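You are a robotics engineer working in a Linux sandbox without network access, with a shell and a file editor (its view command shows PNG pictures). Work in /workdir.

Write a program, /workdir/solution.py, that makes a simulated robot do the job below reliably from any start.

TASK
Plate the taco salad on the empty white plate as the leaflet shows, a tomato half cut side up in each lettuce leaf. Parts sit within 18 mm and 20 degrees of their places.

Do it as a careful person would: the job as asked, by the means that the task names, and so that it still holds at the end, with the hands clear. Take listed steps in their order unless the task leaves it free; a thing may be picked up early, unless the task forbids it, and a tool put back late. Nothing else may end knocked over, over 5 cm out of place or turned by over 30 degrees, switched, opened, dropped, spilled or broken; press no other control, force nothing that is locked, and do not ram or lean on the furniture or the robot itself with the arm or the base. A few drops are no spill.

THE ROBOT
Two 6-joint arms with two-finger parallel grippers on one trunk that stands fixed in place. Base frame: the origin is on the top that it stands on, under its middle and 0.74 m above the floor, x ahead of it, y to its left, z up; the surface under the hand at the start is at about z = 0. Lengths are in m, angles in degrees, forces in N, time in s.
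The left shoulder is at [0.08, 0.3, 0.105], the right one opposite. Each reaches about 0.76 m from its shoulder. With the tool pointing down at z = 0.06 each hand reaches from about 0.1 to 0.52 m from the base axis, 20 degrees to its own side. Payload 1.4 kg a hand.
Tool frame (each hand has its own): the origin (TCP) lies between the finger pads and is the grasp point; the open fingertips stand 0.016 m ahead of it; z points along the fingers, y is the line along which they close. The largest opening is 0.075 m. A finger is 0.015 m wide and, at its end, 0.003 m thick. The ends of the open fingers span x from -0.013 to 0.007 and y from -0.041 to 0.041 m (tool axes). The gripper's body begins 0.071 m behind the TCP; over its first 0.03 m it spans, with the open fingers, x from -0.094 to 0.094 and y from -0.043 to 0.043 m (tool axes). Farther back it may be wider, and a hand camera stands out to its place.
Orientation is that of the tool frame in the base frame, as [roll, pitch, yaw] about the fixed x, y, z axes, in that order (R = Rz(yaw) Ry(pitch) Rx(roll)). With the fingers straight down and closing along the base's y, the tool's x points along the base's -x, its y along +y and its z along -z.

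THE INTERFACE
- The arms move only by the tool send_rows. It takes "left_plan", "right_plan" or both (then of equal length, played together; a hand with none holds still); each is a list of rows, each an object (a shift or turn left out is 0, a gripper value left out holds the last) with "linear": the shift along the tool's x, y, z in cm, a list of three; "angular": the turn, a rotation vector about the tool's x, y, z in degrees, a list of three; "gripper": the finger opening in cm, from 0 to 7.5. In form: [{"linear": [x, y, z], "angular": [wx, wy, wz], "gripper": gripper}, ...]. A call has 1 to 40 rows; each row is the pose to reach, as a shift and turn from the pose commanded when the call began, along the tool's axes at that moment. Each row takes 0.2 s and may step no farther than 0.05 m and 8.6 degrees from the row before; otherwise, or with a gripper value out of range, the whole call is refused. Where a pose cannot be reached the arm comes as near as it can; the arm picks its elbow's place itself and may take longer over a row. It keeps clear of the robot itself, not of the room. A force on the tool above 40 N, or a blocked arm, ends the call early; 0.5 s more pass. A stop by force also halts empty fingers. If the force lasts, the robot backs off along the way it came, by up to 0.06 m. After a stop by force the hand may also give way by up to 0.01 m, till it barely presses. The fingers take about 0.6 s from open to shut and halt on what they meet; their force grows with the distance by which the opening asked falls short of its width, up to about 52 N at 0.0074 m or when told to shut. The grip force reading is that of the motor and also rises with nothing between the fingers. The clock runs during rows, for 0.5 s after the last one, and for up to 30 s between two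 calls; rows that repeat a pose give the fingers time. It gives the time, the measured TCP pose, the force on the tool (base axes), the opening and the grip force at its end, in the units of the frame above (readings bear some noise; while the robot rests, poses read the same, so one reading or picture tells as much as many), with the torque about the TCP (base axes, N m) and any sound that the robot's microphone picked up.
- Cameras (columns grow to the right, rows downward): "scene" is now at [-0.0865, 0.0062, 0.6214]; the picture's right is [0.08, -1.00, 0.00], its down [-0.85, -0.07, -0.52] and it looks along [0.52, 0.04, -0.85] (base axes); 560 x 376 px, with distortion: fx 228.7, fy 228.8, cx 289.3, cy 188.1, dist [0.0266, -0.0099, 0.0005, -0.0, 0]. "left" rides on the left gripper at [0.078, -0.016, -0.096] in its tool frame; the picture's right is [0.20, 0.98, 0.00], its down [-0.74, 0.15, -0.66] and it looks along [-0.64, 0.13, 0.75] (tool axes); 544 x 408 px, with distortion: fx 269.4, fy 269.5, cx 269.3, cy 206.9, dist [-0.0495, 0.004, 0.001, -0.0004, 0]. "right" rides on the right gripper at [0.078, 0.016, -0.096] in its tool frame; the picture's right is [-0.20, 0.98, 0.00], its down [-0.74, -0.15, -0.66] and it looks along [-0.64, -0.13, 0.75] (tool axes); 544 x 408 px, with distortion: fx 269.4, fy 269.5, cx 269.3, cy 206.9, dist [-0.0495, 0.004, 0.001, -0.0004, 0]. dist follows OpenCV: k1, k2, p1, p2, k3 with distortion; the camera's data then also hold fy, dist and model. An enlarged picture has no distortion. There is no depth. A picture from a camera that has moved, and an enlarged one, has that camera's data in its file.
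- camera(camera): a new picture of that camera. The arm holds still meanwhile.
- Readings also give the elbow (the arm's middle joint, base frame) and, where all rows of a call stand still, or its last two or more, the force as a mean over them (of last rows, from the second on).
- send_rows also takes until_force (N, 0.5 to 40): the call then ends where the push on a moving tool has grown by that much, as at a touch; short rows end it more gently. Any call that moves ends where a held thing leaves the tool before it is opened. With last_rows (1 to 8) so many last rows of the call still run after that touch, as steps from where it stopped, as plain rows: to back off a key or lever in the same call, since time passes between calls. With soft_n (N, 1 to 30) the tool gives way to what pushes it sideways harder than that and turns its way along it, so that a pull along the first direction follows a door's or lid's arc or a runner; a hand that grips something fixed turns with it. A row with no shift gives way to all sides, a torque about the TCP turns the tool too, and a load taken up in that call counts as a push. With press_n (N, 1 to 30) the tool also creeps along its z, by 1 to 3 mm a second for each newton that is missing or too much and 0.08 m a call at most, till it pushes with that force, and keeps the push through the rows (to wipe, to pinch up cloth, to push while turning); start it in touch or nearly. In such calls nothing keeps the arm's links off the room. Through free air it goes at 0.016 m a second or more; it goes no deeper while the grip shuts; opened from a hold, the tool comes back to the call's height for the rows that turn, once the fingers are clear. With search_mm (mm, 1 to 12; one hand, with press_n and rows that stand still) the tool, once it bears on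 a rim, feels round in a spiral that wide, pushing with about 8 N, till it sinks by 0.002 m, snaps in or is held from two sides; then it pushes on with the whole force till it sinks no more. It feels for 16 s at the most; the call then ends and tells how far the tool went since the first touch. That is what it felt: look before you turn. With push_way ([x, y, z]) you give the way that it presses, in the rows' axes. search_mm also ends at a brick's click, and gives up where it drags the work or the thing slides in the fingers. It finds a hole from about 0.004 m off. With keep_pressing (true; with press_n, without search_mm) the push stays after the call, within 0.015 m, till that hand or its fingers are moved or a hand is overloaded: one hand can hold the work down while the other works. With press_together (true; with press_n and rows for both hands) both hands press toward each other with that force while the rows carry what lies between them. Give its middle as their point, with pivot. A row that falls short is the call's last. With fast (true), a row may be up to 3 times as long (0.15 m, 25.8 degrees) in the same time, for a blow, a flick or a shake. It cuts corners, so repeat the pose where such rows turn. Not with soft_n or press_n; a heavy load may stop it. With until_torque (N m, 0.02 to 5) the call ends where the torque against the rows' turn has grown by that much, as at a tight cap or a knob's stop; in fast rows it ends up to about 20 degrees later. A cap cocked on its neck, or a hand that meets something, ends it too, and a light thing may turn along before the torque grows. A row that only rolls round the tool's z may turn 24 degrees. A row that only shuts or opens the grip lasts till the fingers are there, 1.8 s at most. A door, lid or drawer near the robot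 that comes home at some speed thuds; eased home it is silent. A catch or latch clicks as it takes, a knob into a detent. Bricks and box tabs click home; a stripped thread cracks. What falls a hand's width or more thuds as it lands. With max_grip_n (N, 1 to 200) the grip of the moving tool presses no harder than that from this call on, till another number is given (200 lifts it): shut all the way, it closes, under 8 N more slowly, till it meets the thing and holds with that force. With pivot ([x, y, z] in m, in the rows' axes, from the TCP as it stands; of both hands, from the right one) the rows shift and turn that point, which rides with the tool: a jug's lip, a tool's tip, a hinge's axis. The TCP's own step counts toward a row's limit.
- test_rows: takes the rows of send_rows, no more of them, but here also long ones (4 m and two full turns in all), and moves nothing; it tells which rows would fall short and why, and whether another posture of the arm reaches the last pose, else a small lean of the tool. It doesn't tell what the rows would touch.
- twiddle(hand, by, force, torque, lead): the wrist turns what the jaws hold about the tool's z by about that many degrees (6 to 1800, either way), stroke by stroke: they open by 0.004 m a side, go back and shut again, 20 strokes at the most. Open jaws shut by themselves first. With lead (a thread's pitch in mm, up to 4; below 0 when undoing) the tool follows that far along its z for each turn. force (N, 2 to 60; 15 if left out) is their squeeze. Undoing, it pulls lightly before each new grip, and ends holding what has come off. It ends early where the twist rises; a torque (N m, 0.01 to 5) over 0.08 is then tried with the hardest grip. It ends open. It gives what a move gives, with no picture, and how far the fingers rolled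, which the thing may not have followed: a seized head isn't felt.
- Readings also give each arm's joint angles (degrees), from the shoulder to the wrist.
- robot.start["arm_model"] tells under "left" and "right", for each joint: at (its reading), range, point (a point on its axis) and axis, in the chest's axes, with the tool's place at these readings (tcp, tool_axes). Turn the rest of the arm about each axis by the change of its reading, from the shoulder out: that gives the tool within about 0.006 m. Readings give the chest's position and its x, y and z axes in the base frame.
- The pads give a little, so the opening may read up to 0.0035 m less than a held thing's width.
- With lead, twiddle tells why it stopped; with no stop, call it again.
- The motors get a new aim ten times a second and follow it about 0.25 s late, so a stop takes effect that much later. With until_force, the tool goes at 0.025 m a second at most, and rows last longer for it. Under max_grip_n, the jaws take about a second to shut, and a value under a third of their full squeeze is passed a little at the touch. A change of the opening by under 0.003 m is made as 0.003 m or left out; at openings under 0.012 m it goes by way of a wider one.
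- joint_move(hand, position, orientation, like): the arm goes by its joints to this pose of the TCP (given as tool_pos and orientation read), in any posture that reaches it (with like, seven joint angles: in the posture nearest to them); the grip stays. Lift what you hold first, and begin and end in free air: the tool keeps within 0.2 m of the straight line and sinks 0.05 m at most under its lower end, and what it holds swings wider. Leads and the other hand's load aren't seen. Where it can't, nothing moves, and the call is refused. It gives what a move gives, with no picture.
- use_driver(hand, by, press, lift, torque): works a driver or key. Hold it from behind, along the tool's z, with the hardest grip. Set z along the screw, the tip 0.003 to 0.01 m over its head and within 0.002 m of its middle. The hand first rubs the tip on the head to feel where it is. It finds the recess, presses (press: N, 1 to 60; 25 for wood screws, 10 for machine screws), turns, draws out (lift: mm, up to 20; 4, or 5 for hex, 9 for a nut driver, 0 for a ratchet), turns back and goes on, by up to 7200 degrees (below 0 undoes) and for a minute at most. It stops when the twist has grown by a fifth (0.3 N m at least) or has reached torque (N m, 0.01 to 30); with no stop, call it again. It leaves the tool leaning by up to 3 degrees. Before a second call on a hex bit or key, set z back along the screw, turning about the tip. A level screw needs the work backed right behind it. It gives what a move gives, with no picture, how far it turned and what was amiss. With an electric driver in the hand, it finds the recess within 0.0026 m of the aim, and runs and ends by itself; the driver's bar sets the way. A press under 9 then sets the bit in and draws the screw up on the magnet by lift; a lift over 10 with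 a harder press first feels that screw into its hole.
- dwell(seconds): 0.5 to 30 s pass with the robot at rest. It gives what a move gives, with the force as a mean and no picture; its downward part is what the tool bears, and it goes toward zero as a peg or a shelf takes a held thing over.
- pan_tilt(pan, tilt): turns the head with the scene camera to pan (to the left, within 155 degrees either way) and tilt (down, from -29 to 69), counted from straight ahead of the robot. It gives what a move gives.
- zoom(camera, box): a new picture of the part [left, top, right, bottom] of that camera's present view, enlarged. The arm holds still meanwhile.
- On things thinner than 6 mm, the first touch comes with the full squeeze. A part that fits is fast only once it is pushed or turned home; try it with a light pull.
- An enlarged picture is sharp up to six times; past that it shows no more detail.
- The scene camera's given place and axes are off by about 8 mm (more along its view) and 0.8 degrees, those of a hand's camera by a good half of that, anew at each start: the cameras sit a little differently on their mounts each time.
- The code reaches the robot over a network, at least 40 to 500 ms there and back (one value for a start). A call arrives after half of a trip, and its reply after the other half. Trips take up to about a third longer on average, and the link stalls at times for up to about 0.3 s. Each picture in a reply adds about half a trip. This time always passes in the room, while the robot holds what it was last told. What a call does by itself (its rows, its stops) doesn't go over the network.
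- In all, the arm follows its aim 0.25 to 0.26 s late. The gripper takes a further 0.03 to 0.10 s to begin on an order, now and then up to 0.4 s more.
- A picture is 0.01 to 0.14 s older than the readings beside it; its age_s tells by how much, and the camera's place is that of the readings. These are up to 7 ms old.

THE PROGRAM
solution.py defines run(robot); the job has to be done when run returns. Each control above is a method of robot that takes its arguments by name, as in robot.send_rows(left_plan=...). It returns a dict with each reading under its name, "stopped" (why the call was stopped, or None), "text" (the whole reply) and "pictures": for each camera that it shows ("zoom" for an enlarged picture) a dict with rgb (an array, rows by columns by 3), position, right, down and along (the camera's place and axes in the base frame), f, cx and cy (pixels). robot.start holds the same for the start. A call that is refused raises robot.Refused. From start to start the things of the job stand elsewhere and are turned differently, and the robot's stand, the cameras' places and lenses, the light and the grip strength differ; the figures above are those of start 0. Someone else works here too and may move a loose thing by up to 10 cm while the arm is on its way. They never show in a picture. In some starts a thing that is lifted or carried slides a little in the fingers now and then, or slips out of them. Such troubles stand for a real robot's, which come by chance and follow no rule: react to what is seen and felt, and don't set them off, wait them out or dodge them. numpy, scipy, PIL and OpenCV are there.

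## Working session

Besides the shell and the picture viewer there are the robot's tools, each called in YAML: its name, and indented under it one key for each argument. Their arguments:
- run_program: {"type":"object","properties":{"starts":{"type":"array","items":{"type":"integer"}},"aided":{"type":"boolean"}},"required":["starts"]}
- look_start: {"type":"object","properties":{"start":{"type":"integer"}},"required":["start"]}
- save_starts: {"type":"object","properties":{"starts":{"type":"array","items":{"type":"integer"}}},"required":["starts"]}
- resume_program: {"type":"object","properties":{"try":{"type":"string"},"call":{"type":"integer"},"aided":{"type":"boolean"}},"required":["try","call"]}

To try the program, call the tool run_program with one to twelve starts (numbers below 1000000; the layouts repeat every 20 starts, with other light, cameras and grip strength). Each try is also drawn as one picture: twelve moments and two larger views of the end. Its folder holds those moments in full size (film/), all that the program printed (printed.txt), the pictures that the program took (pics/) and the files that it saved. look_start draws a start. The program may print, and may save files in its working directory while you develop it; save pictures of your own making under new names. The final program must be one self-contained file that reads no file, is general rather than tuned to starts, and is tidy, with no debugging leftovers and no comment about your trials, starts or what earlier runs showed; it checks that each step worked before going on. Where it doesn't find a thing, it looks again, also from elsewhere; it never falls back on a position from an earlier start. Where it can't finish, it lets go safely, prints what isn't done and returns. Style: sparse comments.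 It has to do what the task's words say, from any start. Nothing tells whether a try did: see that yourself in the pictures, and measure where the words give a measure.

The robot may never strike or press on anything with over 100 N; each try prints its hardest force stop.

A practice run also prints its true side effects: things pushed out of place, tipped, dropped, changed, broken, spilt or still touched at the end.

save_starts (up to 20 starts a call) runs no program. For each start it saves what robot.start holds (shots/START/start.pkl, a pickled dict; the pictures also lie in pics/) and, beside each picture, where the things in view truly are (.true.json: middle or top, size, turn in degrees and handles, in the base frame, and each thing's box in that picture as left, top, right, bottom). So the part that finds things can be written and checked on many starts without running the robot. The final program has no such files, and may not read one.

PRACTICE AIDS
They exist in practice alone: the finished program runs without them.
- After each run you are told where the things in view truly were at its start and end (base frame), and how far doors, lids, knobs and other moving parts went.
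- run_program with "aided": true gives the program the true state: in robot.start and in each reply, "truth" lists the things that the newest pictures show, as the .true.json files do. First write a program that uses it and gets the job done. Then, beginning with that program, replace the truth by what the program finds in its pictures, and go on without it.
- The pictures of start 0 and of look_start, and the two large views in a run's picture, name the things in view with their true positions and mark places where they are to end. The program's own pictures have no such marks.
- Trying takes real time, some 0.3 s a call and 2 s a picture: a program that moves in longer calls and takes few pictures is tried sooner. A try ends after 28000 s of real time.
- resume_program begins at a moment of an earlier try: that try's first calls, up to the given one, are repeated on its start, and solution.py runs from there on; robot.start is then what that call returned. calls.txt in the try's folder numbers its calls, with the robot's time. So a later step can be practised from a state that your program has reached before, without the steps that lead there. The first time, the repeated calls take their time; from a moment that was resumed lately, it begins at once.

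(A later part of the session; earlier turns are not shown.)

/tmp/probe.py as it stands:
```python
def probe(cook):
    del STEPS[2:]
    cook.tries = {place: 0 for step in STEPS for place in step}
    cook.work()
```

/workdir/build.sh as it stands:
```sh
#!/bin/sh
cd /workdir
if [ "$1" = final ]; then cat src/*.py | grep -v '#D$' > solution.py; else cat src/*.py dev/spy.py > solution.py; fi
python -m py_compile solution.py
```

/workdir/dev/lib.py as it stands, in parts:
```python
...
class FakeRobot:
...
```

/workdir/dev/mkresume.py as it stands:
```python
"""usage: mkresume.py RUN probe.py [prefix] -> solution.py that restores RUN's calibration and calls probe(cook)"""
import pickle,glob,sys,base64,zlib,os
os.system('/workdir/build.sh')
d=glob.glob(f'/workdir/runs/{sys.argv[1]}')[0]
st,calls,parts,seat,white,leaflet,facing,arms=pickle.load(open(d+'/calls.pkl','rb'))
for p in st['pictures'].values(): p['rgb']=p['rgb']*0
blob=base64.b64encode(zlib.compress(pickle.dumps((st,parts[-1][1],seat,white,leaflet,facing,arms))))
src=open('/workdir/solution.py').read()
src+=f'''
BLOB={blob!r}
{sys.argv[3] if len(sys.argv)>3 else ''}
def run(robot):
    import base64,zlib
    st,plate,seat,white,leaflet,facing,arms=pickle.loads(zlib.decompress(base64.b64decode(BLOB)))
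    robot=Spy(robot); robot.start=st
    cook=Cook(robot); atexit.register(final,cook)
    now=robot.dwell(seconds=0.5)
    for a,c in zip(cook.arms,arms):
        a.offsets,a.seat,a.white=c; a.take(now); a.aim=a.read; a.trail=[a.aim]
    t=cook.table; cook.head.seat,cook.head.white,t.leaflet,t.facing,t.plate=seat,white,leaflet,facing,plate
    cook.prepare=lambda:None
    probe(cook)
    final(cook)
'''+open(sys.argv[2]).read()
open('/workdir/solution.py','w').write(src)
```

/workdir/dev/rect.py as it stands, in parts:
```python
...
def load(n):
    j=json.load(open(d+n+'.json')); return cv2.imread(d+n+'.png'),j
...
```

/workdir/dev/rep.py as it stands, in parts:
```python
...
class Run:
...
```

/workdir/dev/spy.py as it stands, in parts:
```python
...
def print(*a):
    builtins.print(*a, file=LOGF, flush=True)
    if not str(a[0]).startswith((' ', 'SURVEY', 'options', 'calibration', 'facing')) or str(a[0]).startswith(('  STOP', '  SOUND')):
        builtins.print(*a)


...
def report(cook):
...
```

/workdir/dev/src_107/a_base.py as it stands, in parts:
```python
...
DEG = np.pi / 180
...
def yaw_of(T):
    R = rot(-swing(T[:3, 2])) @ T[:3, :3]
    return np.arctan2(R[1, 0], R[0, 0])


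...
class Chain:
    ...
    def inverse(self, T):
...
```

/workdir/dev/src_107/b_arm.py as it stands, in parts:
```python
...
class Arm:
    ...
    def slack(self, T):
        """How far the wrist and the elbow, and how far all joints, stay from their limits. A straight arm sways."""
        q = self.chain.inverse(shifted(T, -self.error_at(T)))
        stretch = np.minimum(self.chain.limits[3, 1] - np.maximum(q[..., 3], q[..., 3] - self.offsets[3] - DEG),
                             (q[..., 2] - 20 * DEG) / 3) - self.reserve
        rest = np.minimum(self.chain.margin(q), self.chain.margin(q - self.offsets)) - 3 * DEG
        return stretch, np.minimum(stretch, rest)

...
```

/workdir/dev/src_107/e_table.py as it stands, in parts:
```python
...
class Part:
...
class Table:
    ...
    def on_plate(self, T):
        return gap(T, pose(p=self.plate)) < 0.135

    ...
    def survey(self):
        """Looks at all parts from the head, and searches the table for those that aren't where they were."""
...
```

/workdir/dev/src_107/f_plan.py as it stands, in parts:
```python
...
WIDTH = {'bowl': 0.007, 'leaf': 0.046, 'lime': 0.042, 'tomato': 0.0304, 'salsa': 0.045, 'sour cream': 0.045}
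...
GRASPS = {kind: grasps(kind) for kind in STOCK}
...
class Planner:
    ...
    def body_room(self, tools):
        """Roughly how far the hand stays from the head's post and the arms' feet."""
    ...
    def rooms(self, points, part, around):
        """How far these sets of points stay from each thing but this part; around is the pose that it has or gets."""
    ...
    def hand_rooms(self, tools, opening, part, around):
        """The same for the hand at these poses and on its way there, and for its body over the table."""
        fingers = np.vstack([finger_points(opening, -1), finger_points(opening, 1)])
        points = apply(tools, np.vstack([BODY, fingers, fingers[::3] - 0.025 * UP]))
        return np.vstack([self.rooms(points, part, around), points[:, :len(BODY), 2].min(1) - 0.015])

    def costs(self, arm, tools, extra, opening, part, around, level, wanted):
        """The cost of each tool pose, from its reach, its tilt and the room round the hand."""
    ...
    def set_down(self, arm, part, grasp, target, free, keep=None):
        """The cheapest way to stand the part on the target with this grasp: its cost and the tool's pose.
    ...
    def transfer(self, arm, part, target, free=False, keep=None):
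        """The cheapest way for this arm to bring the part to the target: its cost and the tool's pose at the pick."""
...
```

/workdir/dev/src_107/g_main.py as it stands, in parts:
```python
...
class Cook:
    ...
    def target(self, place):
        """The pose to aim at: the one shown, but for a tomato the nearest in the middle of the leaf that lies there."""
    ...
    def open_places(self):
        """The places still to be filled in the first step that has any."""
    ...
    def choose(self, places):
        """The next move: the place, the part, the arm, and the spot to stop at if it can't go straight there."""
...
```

View /workdir/runs/107_start359/film.png

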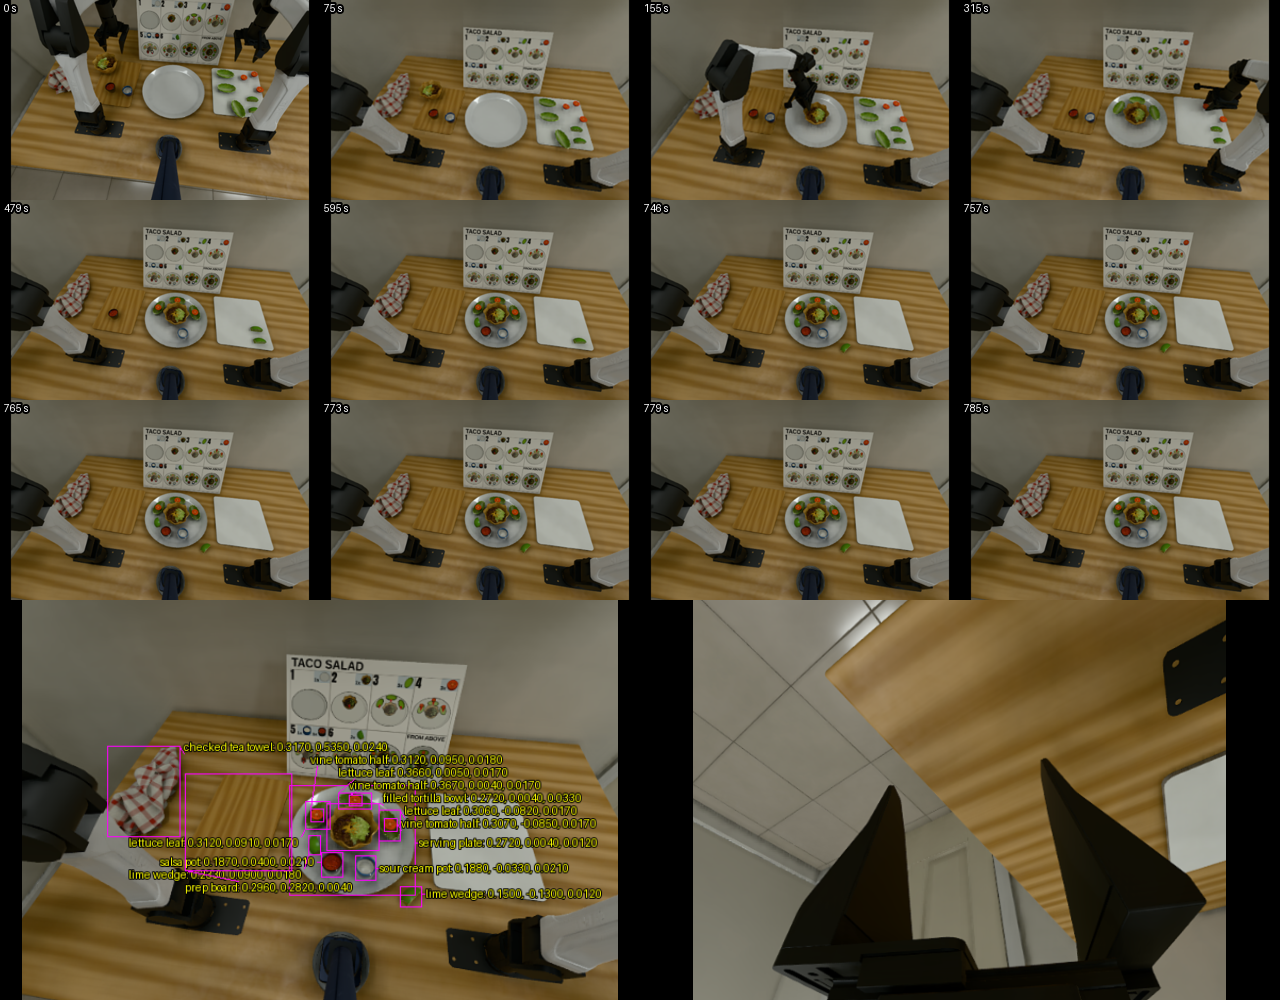

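```bash
cd /workdir/runs/107_start359; awk '$2>555 && $2<752' calls.txt | awk '{printf "%s:%s:%s ", $1,$2,substr($4,1,4)}' | fold -w 220; echo; python - <<'EOF'
import cv2,glob,json,numpy as np
fs=sorted(glob.glob('pics/*.png'))
hand=[f for f in fs if 'left' in f or 'right' in f]
print([f[5:] for f in hand[-12:]])
ims=[]
for f in hand[-12:]:
    im=cv2.resize(cv2.imread(f),(400,300)); cv2.putText(im,f[5:],(5,20),0,.6,(0,0,255),2); ims.append(im)
cv2.imwrite('/workdir/pics/x.png',np.vstack([np.hstack(ims[i:i+4]) for i in range(0,len(ims),4)]))
EOF
cd /workdir; ./build.sh; echo "del STEPS[:]" >> solution.py
```

```text
371:556.6:send 372:557.7:dwel 373:557.9:zoom 374:558.4:test 375:559.8:send 376:561.0:send 377:562.1:dwel 378:563.8:send 379:566.2:send 380:567.4:dwel 381:573.6:send 382:574.7:dwel 383:574.9:came 384:576.8:send 385:578.6:
send 386:579.8:dwel 387:581.4:send 388:582.5:send 389:583.3:send 390:585.1:send 391:586.6:send 392:587.7:dwel 393:587.8:came 394:594.8:send 395:594.9:came 396:595.2:zoom 397:596.6:zoom 398:597.4:test 399:600.4:send 400:6
01.5:dwel 401:601.7:zoom 402:602.2:test 403:603.7:send 404:604.9:send 405:606.0:dwel 406:607.7:send 407:610.3:send 408:611.4:dwel 409:611.6:test 410:614.7:send 411:615.9:dwel 412:616.0:came 413:616.4:test 414:617.7:send 
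415:619.1:send 416:620.2:dwel 417:621.7:send 418:622.7:send 419:623.6:send 420:625.4:send 421:626.6:send 422:627.8:dwel 423:627.9:came 424:632.9:send 425:633.0:came 426:633.3:zoom 427:635.3:test 428:640.0:send 429:641.1:
dwel 430:641.2:zoom 431:641.8:test 432:643.0:send 433:644.3:send 434:645.4:dwel 435:647.0:send 436:649.5:send 437:650.6:dwel 438:650.8:test 439:652.2:send 440:653.4:dwel 441:653.5:came 442:654.0:test 443:655.2:send 444:6
56.7:send 445:657.8:dwel 446:659.2:send 447:660.1:send 448:660.9:send 449:662.8:send 450:664.0:send 451:665.1:dwel 452:665.3:came 453:670.2:send 454:670.4:came 455:670.7:zoom 456:672.9:test 457:677.5:send 458:678.7:dwel 
459:678.8:zoom 460:679.4:test 461:680.6:send 462:681.9:send 463:683.0:dwel 464:684.6:send 465:687.1:send 466:688.2:dwel 467:688.4:test 468:689.9:send 469:691.0:dwel 470:691.1:came 471:691.6:test 472:692.8:send 473:694.3:
send 474:695.4:dwel 475:696.8:send 476:697.9:send 477:698.7:send 478:700.5:send 479:701.8:send 480:702.9:dwel 481:703.0:came 482:708.0:send 483:708.2:came 484:708.5:zoom 485:710.7:test 486:715.3:send 487:716.5:dwel 488:7
16.6:zoom 489:717.2:test 490:718.5:send 491:719.7:send 492:720.9:dwel 493:722.5:send 494:724.9:send 495:726.1:dwel 496:726.2:test 497:727.7:send 498:728.8:dwel 499:729.0:came 500:729.4:test 501:730.7:send 502:732.1:send 
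503:733.2:dwel 504:734.7:send 505:735.7:send 506:736.6:send 507:738.4:send 508:739.6:send 509:740.8:dwel 510:740.9:came 511:745.9:send 512:746.0:came 513:746.3:zoom 514:748.1:came 515:748.4:zoom 516:750.3:came 517:750.5:
zoom 
['396_left.png', '407_left.png', '425_right.png', '436_right.png', '455_right.png', '467_right.png', '485_right.png', '496_right.png', '515_right.png', '526_right.png', '545_right.png', '556_right.png']
```

View /workdir/pics/x.png

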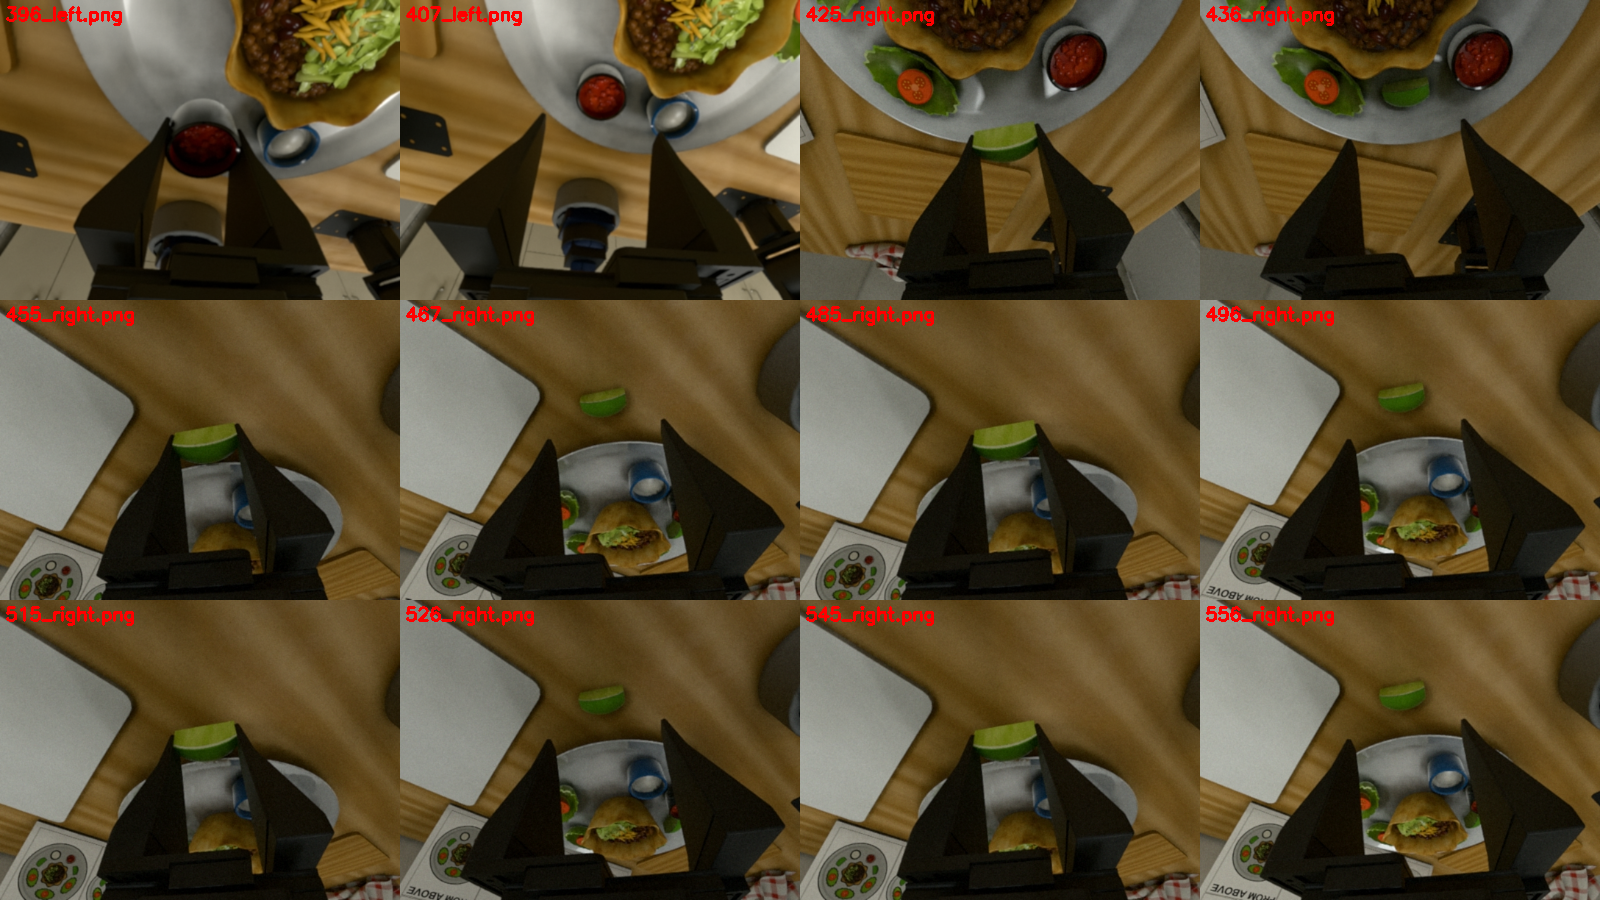

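run_program:
  starts: [359,340]
  aided: true

```text
start 359: the program ran to its end; ended at 80 s after 45 calls; force stops 0; side effects: none; picture: runs/108_start359/film.png
truly, at the start (base frame, m): serving plate middle [0.272, 0.004, 0.012], turned -88.0 degrees; filled tortilla bowl middle [0.371, 0.349, 0.034], turned 101.0 degrees; salsa pot middle [0.246, 0.296, 0.022], turned 62.0 degrees; sour cream pot middle [0.236, 0.214, 0.022], turned -49.0 degrees; lettuce leaf middle [0.2, -0.284, 0.018], turned 23.0 degrees; vine tomato half middle [0.375, -0.334, 0.015], turned 5.0 degrees; lettuce leaf middle [0.302, -0.243, 0.018], turned -91.0 degrees; vine tomato half middle [0.4, -0.387, 0.015], turned 173.0 degrees; lettuce leaf middle [0.385, -0.244, 0.018], turned -96.0 degrees; vine tomato half middle [0.312, -0.397, 0.015], turned -84.0 degrees; lime wedge middle [0.263, -0.358, 0.019], turned -90.0 degrees; lime wedge middle [0.208, -0.358, 0.019], turned -84.0 degrees; prep board middle [0.296, 0.282, 0.004], turned -93.0 degrees; prep board middle [0.302, -0.298, 0.004], turned -90.0 degrees; checked tea towel middle [0.317, 0.535, 0.024], its own corners [[0.354, 0.484, 0.001], [0.196, 0.552, 0.001], [0.243, 0.468, 0.001], [0.503, 0.599, 0.001]], 17% lying open; plating leaflet middle [0.548, -0.007, 0.133], turned -89.0 degrees
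truly, at the end (base frame, m): serving plate middle [0.272, 0.004, 0.012], turned -88.0 degrees; filled tortilla bowl middle [0.371, 0.349, 0.034], turned 101.0 degrees; salsa pot middle [0.246, 0.296, 0.022], turned 62.0 degrees; sour cream pot middle [0.236, 0.214, 0.022], turned -49.0 degrees; lettuce leaf middle [0.2, -0.284, 0.018], turned 23.0 degrees; vine tomato half middle [0.375, -0.334, 0.015], turned 5.0 degrees; lettuce leaf middle [0.302, -0.243, 0.018], turned -91.0 degrees; vine tomato half middle [0.4, -0.387, 0.015], turned 173.0 degrees; lettuce leaf middle [0.385, -0.244, 0.018], turned -96.0 degrees; vine tomato half middle [0.312, -0.397, 0.015], turned -84.0 degrees; lime wedge middle [0.263, -0.358, 0.019], turned -90.0 degrees; lime wedge middle [0.208, -0.358, 0.019], turned -84.0 degrees; checked tea towel middle [0.317, 0.535, 0.024], its own corners [[0.354, 0.484, 0.001], [0.196, 0.552, 0.001], [0.243, 0.468, 0.001], [0.503, 0.599, 0.001]], 17% lying open; prep board middle [0.296, 0.282, 0.004], turned -93.0 degrees
The taco salad is plated.
FINAL tries {} cpu 12
SCORE

start 340: the program ran to its end; ended at 95 s after 47 calls; force stops 0; side effects: none; picture: runs/108_start340/film.png
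truly, at the start (base frame, m): serving plate middle [0.356, -0.005, 0.012], turned -93.0 degrees; filled tortilla bowl middle [0.444, 0.346, 0.034], turned -146.0 degrees; salsa pot middle [0.308, 0.285, 0.022], turned 76.0 degrees; sour cream pot middle [0.167, 0.245, 0.015], turned -65.0 degrees; lettuce leaf middle [0.235, -0.225, 0.018], turned 86.0 degrees; vine tomato half middle [0.488, -0.391, 0.011], turned 99.0 degrees; lettuce leaf middle [0.3, -0.225, 0.018], turned -93.0 degrees; vine tomato half middle [0.413, -0.346, 0.015], turned 135.0 degrees; lettuce leaf middle [0.433, -0.24, 0.018], turned -96.0 degrees; lime wedge middle [0.311, -0.355, 0.019], turned -90.0 degrees; lime wedge middle [0.256, -0.355, 0.019], turned -84.0 degrees; prep board middle [0.352, 0.29, 0.004], turned -96.0 degrees; prep board middle [0.35, -0.295, 0.004], turned -90.0 degrees; checked tea towel middle [0.367, 0.535, 0.024], its own corners [[0.404, 0.484, 0.001], [0.246, 0.552, 0.001], [0.293, 0.468, 0.001], [0.553, 0.599, 0.001]], 17% lying open; plating leaflet middle [0.625, 0.0, 0.133], turned -90.0 degrees
truly, at the end (base frame, m): serving plate middle [0.356, -0.005, 0.012], turned -93.0 degrees; filled tortilla bowl middle [0.444, 0.346, 0.034], turned -146.0 degrees; salsa pot middle [0.308, 0.285, 0.022], turned 76.0 degrees; sour cream pot middle [0.167, 0.245, 0.015], turned -65.0 degrees; lettuce leaf middle [0.235, -0.225, 0.018], turned 86.0 degrees; vine tomato half middle [0.488, -0.391, 0.011], turned 99.0 degrees; lettuce leaf middle [0.3, -0.225, 0.018], turned -93.0 degrees; vine tomato half middle [0.413, -0.346, 0.015], turned 135.0 degrees; lettuce leaf middle [0.433, -0.24, 0.018], turned -96.0 degrees; vine tomato half middle [0.273, -0.417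, 0.011], turned 110.0 degrees; lime wedge middle [0.311, -0.355, 0.019], turned -90.0 degrees; lime wedge middle [0.256, -0.355, 0.019], turned -84.0 degrees; checked tea towel middle [0.367, 0.535, 0.024], its own corners [[0.404, 0.484, 0.001], [0.246, 0.552, 0.001], [0.293, 0.468, 0.001], [0.553, 0.599, 0.001]], 17% lying open
The taco salad is plated.
FINAL tries {} cpu 13
SCORE
```

```bash
cd /workdir/dev; cat > probes/plan.py <<'EOF'

def probe(cook):
    global VERB
    for a in cook.arms: a.parked, a.trail = True, [a.aim]
    cook.table.survey()
    report(cook)
    places = cook.open_places()
    print(places)
    cook.choose(places)
EOF
python mkresume.py 108_start359 probes/plan.py
```

```text
(no output)
```

resume_program:
  try: "107_start359"
  call: 424
  aided: true

```text
start 359: the program ran to its end; ended at 645 s after 11 calls; force stops 0; side effects: none; picture: runs/109_start359/film.png
truly, at the start (base frame, m): serving plate middle [0.272, 0.004, 0.012], turned -88.0 degrees; filled tortilla bowl middle [0.371, 0.349, 0.034], turned 101.0 degrees; salsa pot middle [0.246, 0.296, 0.022], turned 62.0 degrees; sour cream pot middle [0.236, 0.214, 0.022], turned -49.0 degrees; lettuce leaf middle [0.2, -0.284, 0.018], turned 23.0 degrees; vine tomato half middle [0.375, -0.334, 0.015], turned 5.0 degrees; lettuce leaf middle [0.302, -0.243, 0.018], turned -91.0 degrees; vine tomato half middle [0.4, -0.387, 0.015], turned 173.0 degrees; lettuce leaf middle [0.385, -0.244, 0.018], turned -96.0 degrees; vine tomato half middle [0.312, -0.397, 0.015], turned -84.0 degrees; lime wedge middle [0.263, -0.358, 0.019], turned -90.0 degrees; lime wedge middle [0.208, -0.358, 0.019], turned -84.0 degrees; prep board middle [0.296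, 0.282, 0.004], turned -93.0 degrees; prep board middle [0.302, -0.298, 0.004], turned -90.0 degrees; checked tea towel middle [0.317, 0.535, 0.024], its own corners [[0.354, 0.484, 0.001], [0.196, 0.552, 0.001], [0.243, 0.468, 0.001], [0.503, 0.599, 0.001]], 17% lying open; plating leaflet middle [0.548, -0.007, 0.133], turned -89.0 degrees
truly, at the end (base frame, m): serving plate middle [0.272, 0.004, 0.012], turned -88.0 degrees; filled tortilla bowl middle [0.272, 0.004, 0.033], turned -90.0 degrees; salsa pot middle [0.187, 0.04, 0.021], turned -50.0 degrees; sour cream pot middle [0.188, -0.033, 0.021], turned 170.0 degrees; lettuce leaf middle [0.312, 0.091, 0.017], turned 157.0 degrees; vine tomato half middle [0.307, -0.085, 0.017], turned 25.0 degrees; lettuce leaf middle [0.306, -0.082, 0.017], turned -160.0 degrees; vine tomato half middle [0.367, 0.004, 0.017], turned -74.0 degrees; lettuce leaf middle [0.366, 0.005, 0.017], turned -92.0 degrees; vine tomato half middle [0.312, 0.095, 0.018], turned -38.0 degrees; lime wedge middle [0.233, 0.09, 0.018], turned 23.0 degrees; lime wedge middle [0.149, -0.129, 0.012], turned -41.0 degrees; checked tea towel middle [0.317, 0.535, 0.024], its own corners [[0.354, 0.484, 0.001], [0.196, 0.552, 0.001], [0.243, 0.468, 0.001], [0.503, 0.599, 0.001]], 17% lying open; prep board middle [0.296, 0.282, 0.004], turned -93.0 degrees
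[('lime', -115)]
FINAL tries {} cpu 10
SCORE bow0/0 lea3/-2 lea6/-1 lea2/-2 tom4 tom9t7 tom5 sou1 sal2 lim4/-2 lim98/164
```

```bash
cd /workdir; cat runs/109_start359/log.txt | cut -c1-200; cat dev/t_plan.py | head -40
```

```text
SURVEY 10 11  worst bowl 0.48 bow1/5 lea2/3 lea4/5 lea1/3 tom3/3 tom5/4 tom3/4 sou1/1 sal0/2 lim2/4
[('lime', -115)]
options [(8.4, -115, 'r', True), (8.6, -115, 'l', True)]
FINAL tries {} cpu 10
SCORE bow0/0 lea3/-2 lea6/-1 lea2/-2 tom4 tom9t7 tom5 sou1 sal2 lim4/-2 lim98/164
from lib import *
import json,time,lib
def setup(s):
    T=json.load(open(glob.glob(f'../shots/{s}/pics/*scene*.true.json')[0])); T=T if isinstance(T,list) else T.get('things',T)
    st=pickle.load(open(f'../shots/{s}/start.pkl','rb')); c=Cook(FakeRobot(st)); t=c.table
    g=lambda n:[x for x in T if x['name']==n][0]
    t.plate=np.array(g('serving plate')['centre'])*[1,1,0]; L=g('plating leaflet')
    t.leaflet=pose(rot_z(np.radians(L['yaw']+90)),np.array(L['centre'])*[1,1,0])@pose(p=[-.095,0,0])
    t.facing=np.radians(-45 if s==14 else 0)
    for x in T:
        if x['name'] in KIND: t.parts.append(Part(KIND[x['name']],pose(rot_z(np.radians(x['yaw'])),x['centre'])))
    return c
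lib.VERB=0
for s in map(int,sys.argv[1].split(',')):
    c=setup(s); out=[]; t0=time.time()
    for _ in range(24):
        pl=c.open_places()
        if not pl: break
        ch=c.choose(pl)
        if ch is None: c.tries[pl[0]]=5; out.append('none'); continue
        place,part,arm,spot=ch; tg=c.target(place) if spot is None else spot
        cost,tool=c.planner.transfer(arm,part,tg,spot is not None)
        if tool is None: out.append('FAIL'+part.kind); c.tries[place]=5; continue
        grasp=inv(part.T)@tool; c2,end=c.planner.set_down(arm,part,grasp,tg,spot is not None)
        arm.width=WIDTH[part.kind]; r=c.planner.route(arm,part,tool,end)
        P=end@inv(grasp); room=c.planner.hand_rooms(end[None],arm.width+.007,part,tg).min()
        P0=c.table.parts; c.table.parts=[p for p in P0 if p.kind=='bowl']; br=c.planner.hand_rooms(end[None],arm.width+.007,part,tg)[2,0]; c.table.parts=P0
        out.append(f"{part.kind[:3]}{'' if spot is None else '~'}{arm.side[0].upper()}{cost:.0f}t{np.degrees(np.arccos(-tool[2,2])):.0f},{np.degrees(np.arccos(-end[2,2])):.0f}r{room*1e3:.0f}/{br*1e3:.0f}"+(f'B{b*1e3:.0f}' if (b:=c.planner.body_room(tool))<.02 else ''))
        part.T=resting(part.kind,pose(rot_z(yaw_of(P)),P[:3,3]),apply(tg,SHAPES[part.kind])[:,2].min())
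    print(s,round(time.time()-t0),' '.join(out))
```

```bash
cd /workdir/dev; cat > t_state.py <<'EOF'
from rep import *
import lib; lib.VERB=0
def state(name,k=-1):
    r=Run(name); c=Cook(FakeRobot(r.start))
    for a,b in zip(c.arms,r.arms): a.offsets,a.seat=b.offsets,b.seat
    n,plate,parts=r.parts[k]; t=c.table; t.plate,t.leaflet,t.facing=plate,r.leaflet,r.facing; t.parts=[Part(*p) for p in parts]
    return c
def slant(tool): return round(np.degrees(np.arccos(min(1, -tool[2, 2]))))
def explain(c,arm,part,tg,tool):
    P=c.planner; s=arm.slack(tool[None]); rooms=P.hand_rooms(tool[None],WIDTH[part.kind]+.007,part,tg)[:,0]
    return f"tilt {slant(tool)} slack {np.degrees(s[1][0]):.1f} body {P.body_room(tool)*1e3:.0f} room {rooms.min()*1e3:.1f}#{rooms.argmin()} q {np.round(arm.chain.inverse(tool)/DEG)}"
if __name__=='__main__':
    c=state('109_start359'); P=c.planner; place=('lime',-115); tg=c.target(place)
    part=[p for p in c.table.parts if p.kind=='lime' and not c.table.on_plate(p.T)][0]
    print('target',tg[:3,3]*1e3,yaw_of(tg)/DEG,'part',part.T[:3,3]*1e3,yaw_of(part.T)/DEG,[a.offsets/DEG for a in c.arms])
    print(c.arms[0].chain.limits/DEG)
    for arm in c.arms:
        print(arm.side,'transfer',P.transfer(arm,part,tg)[0])
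        res=[]
        for i,g in enumerate(GRASPS['lime'][:,0]):
            cost,tool=P.set_down(arm,part,g,tg,False); res.append((cost,i,tool))
        for cost,i,tool in sorted(res,key=lambda x:x[0])[:6]:
            pick=part.T@GRASPS['lime'][i,0]
            pc=P.costs(arm,pick[None],0,WIDTH['lime']+.011,part,part.T,0,0.006)[0]
            print('  style',i,'put %.1f'%cost,explain(c,arm,part,tg,tool),'| pick %.1f'%pc,explain(c,arm,part,part.T,pick))
EOF
python t_state.py
```

```text
target [232.  -76.4  18. ] 155.52061946531973 part [ 149.8 -127.8   12.4] -40.33139875470145 [array([-0. ,  0.4,  0.1,  0.7,  2.2, -1.7]), array([ 1.1,  0.4,  0.2, -0.8,  1.2,  0.2])]
[[-148.  173.]
 [ -88.  118.]
 [   2.  175.]
 [ -88.   88.]
 [   2.  178.]
 [-118.  118.]]
left transfer 1000.0
  style 50 put 1.9 tilt 10 slack 5.5 body 85 room 4.2#5 q [ 72.  49.  60.  78.  97. -42.] | pick 1138.8 tilt 10 slack -7.2 body 45 room 11.6#1 q [ 70.  30.  92.  52.  81. 120.]
  style 61 put 2.1 tilt 8 slack 8.9 body 87 room 5.1#5 q [ 72.  46.  64.  75.  97. -42.] | pick 1112.1 tilt 11 slack -6.3 body 42 room 9.5#1 q [ 69.  34.  86.  59.  79. 120.]
  style 49 put 2.1 tilt 4 slack 12.7 body 96 room 4.8#5 q [ 71.  42.  70.  70.  94. -44.] | pick 1260.0 tilt 0 slack -10.4 body 24 room 15.8#1 q [ 74.  35.  83.  62.  90. 124.]
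  style 39 put 2.1 tilt 9 slack 5.3 body 88 room 4.3#5 q [ 71.  49.  60.  79.  95. -43.] | pick 1164.7 tilt 11 slack -7.9 body 49 room 10.0#1 q [ 72.  27.  98.  45.  84. 121.]
  style 60 put 2.1 tilt 2 slack 13.6 body 100 room 5.1#5 q [ 70.  40.  73.  67.  92. -45.] | pick 1208.8 tilt 5 slack -9.2 body 21 room 14.5#1 q [ 73.  39.  76.  69.  87. 122.]
  style 38 put 2.3 tilt 2 slack 12.2 body 101 room 4.0#5 q [ 69.  43.  69.  71.  90. -45.] | pick 1311.4 tilt 5 slack -11.5 body 28 room 15.1#1 q [ 75.  31.  90.  56.  93. 125.]
right transfer 1000.0
  style 25 put 2.9 tilt 19 slack 32.0 body 88 room 4.3#5 q [ 51.  -1. 128.  35.  84. -13.] | pick 5536.7 tilt 21 slack -48.5 body 46 room 16.9#2 q [  66.   -1.  131.   71.   89. -163.]
  style 26 put 2.9 tilt 12 slack 29.6 body 99 room 4.3#5 q [ 52.   6. 121.  43.  86. -13.] | pick 5073.5 tilt 11 slack -45.9 body 27 room 22.4#1 q [  68.  -12.  139.   64.   91. -161.]
  style 3 put 2.9 tilt 18 slack 32.1 body 87 room 5.2#5 q [ 53.  -1. 128.  35.  87. -13.] | pick 7803.7 tilt 21 slack -59.8 body 42 room 16.9#2 q [  57.   -3.  133.   70.   83. -175.]
  style 14 put 3.0 tilt 16 slack 31.5 body 90 room 4.9#5 q [ 53.   1. 126.  37.  88. -12.] | pick 6597.1 tilt 20 slack -54.1 body 44 room 17.2#1 q [  62.   -3.  132.   70.   86. -169.]
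  style 4 put 3.0 tilt 11 slack 29.7 body 98 room 5.1#5 q [ 54.   5. 121.  42.  89. -12.] | pick 7258.7 tilt 11 slack -57.3 body 22 room 22.5#1 q [  59.  -14.  141.   63.   84. -172.]
  style 15 put 3.0 tilt 14 slack 30.5 body 94 room 4.8#5 q [ 54.   3. 124.  40.  89. -12.] | pick 6089.8 tilt 10 slack -51.5 body 25 room 22.7#1 q [  64.  -13.  140.   63.   88. -166.]
```

View /workdir/runs/107_start340/film.png

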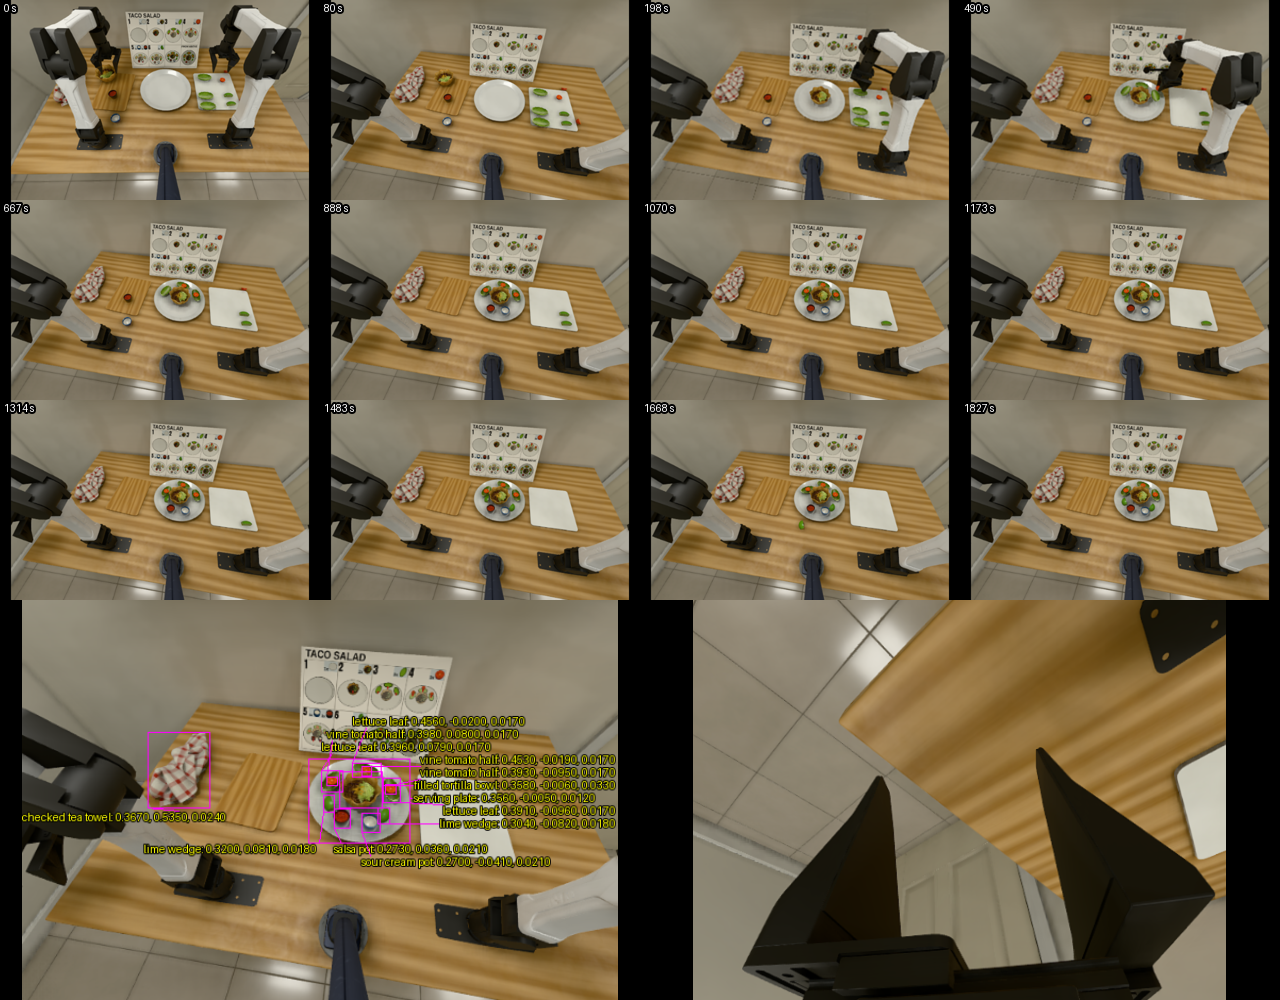

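```bash
cd /workdir/runs/107_start340; python - <<'EOF'
import cv2,glob,json,numpy as np
fs=sorted(glob.glob('pics/*.png'),key=lambda f:int(f[5:].split('_')[0]))
print(len(fs))
J=[json.load(open(f[:-3]+'json')) for f in fs]
calls=[l.split() for l in open('calls.txt')]
pc=[c for c in calls if c[3] in('camera','zoom')]
print(len(pc),len(fs)-3)
out=[]
for f,j,c in zip(fs[3:],J[3:],pc):
    if j['position'][2]<0.4: out.append(f"{f[5:-4]}@{c[0]}/{float(c[1]):.0f}s({j['position'][0]*100:.0f},{j['position'][1]*100:.0f})")
print(' '.join(out[8:]))
EOF
```

```text
415
412 412
062_zoom@48/100s(34,40) 076_left@59/120s(18,-2) 088_left@69/134s(17,-1) 099_zoom@78/152s(28,11) 112_left@89/169s(31,9) 123_left@99/182s(31,11) 133_zoom@108/200s(40,-32) 177_zoom@148/256s(32,-37) 189_right@159/274s(31,-12) 200_right@169/288s(29,-13) 209_zoom@178/305s(26,-32) 221_right@189/323s(43,-12) 234_right@201/345s(43,-13) 244_zoom@210/364s(21,-29) 256_right@221/383s(42,3) 268_right@232/405s(43,4) 278_zoom@241/426s(33,12) 290_left@252/442s(31,11) 301_left@263/457s(31,12) 311_zoom@272/474s(47,-29) 323_right@283/492s(40,-2) 333_right@293/506s(39,-2) 342_zoom@302/522s(29,-40) 357_right@316/546s(34,1) 367_right@326/560s(34,-0) 382_zoom@341/584s(43,-16) 396_right@354/604s(43,-14) 406_right@364/624s(44,-13) 416_zoom@373/644s(42,1) 434_zoom@390/681s(35,-0) 450_left@405/704s(34,-1) 460_left@415/718s(34,-1) 469_zoom@424/739s(40,-36) 484_right@438/767s(34,-1) 494_right@448/782s(33,-1) 502_zoom@456/800s(23,24) 511_left@465/817s(18,5) 521_left@475/831s(17,6) 531_zoom@484/847s(13,22) 541_left@494/866s(30,-1) 551_left@504/880s(30,-1) 559_zoom@511/897s(23,-33) 569_right@521/917s(33,-2) 581_right@532/939s(34,-2) 594_zoom@545/965s(37,-3) 606_zoom@557/989s(33,-2) 624_zoom@575/1013s(30,16) 634_left@585/1033s(26,15) 637_left@588/1037s(25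,16) 658_zoom@609/1064s(33,18) 676_zoom@627/1089s(30,-2) 694_zoom@645/1114s(33,17) 712_zoom@663/1140s(30,-2) 730_zoom@681/1166s(33,18) 748_zoom@699/1192s(31,-3) 766_zoom@717/1217s(33,17) 784_zoom@735/1241s(31,14) 802_zoom@753/1277s(30,7) 813_left@764/1294s(31,9) 823_left@774/1308s(31,10) 831_zoom@782/1323s(16,-33) 842_right@793/1343s(27,3) 853_right@804/1357s(26,3) 859_zoom@810/1376s(11,9) 870_right@821/1394s(24,-17) 880_right@831/1408s(24,-17) 888_zoom@839/1426s(34,5) 905_zoom@856/1452s(31,-2) 922_zoom@873/1476s(32,19) 939_zoom@890/1500s(31,18) 956_zoom@907/1525s(31,-3) 966_right@917/1547s(18,-4) 976_right@927/1562s(18,-1) 982_zoom@933/1579s(24,-4) 993_left@944/1599s(25,4) 1003_left@954/1613s(25,5) 1009_zoom@960/1629s(31,-11) 1022_right@973/1648s(31,-12) 1032_right@983/1662s(29,-12) 1038_zoom@989/1677s(35,17) 1049_left@1000/1695s(29,12) 1059_left@1010/1709s(27,13) 1065_zoom@1016/1728s(36,-2) 1079_left@1030/1749s(35,-1) 1090_left@1041/1771s(35,-0) 1096_zoom@1047/1790s(14,16) 1105_left@1056/1805s(26,15) 1116_left@1067/1820s(27,16)
```

```bash
cd /workdir/runs/107_start340; python - <<'EOF'
import cv2,glob,json,numpy as np
fs=sorted(glob.glob('pics/*.png'),key=lambda f:int(f[5:].split('_')[0]))
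fs=[f for f in fs if json.load(open(f[:-3]+'json'))['position'][2]<0.4 and 559<=int(f[5:].split('_')[0])<=1003]
ims=[]
for f in fs:
    im=cv2.resize(cv2.imread(f),(266,200),interpolation=cv2.INTER_AREA); im=(255*(im/255)**.75).astype(np.uint8); cv2.putText(im,f[5:-4],(5,16),0,.55,(255,0,255),2); ims.append(im)
while len(ims)%6: ims.append(ims[0]*0)
cv2.imwrite('/workdir/pics/x.png',np.vstack([np.hstack(ims[i:i+6]) for i in range(0,len(ims),6)]))
EOF
```

```text
(no output)
```

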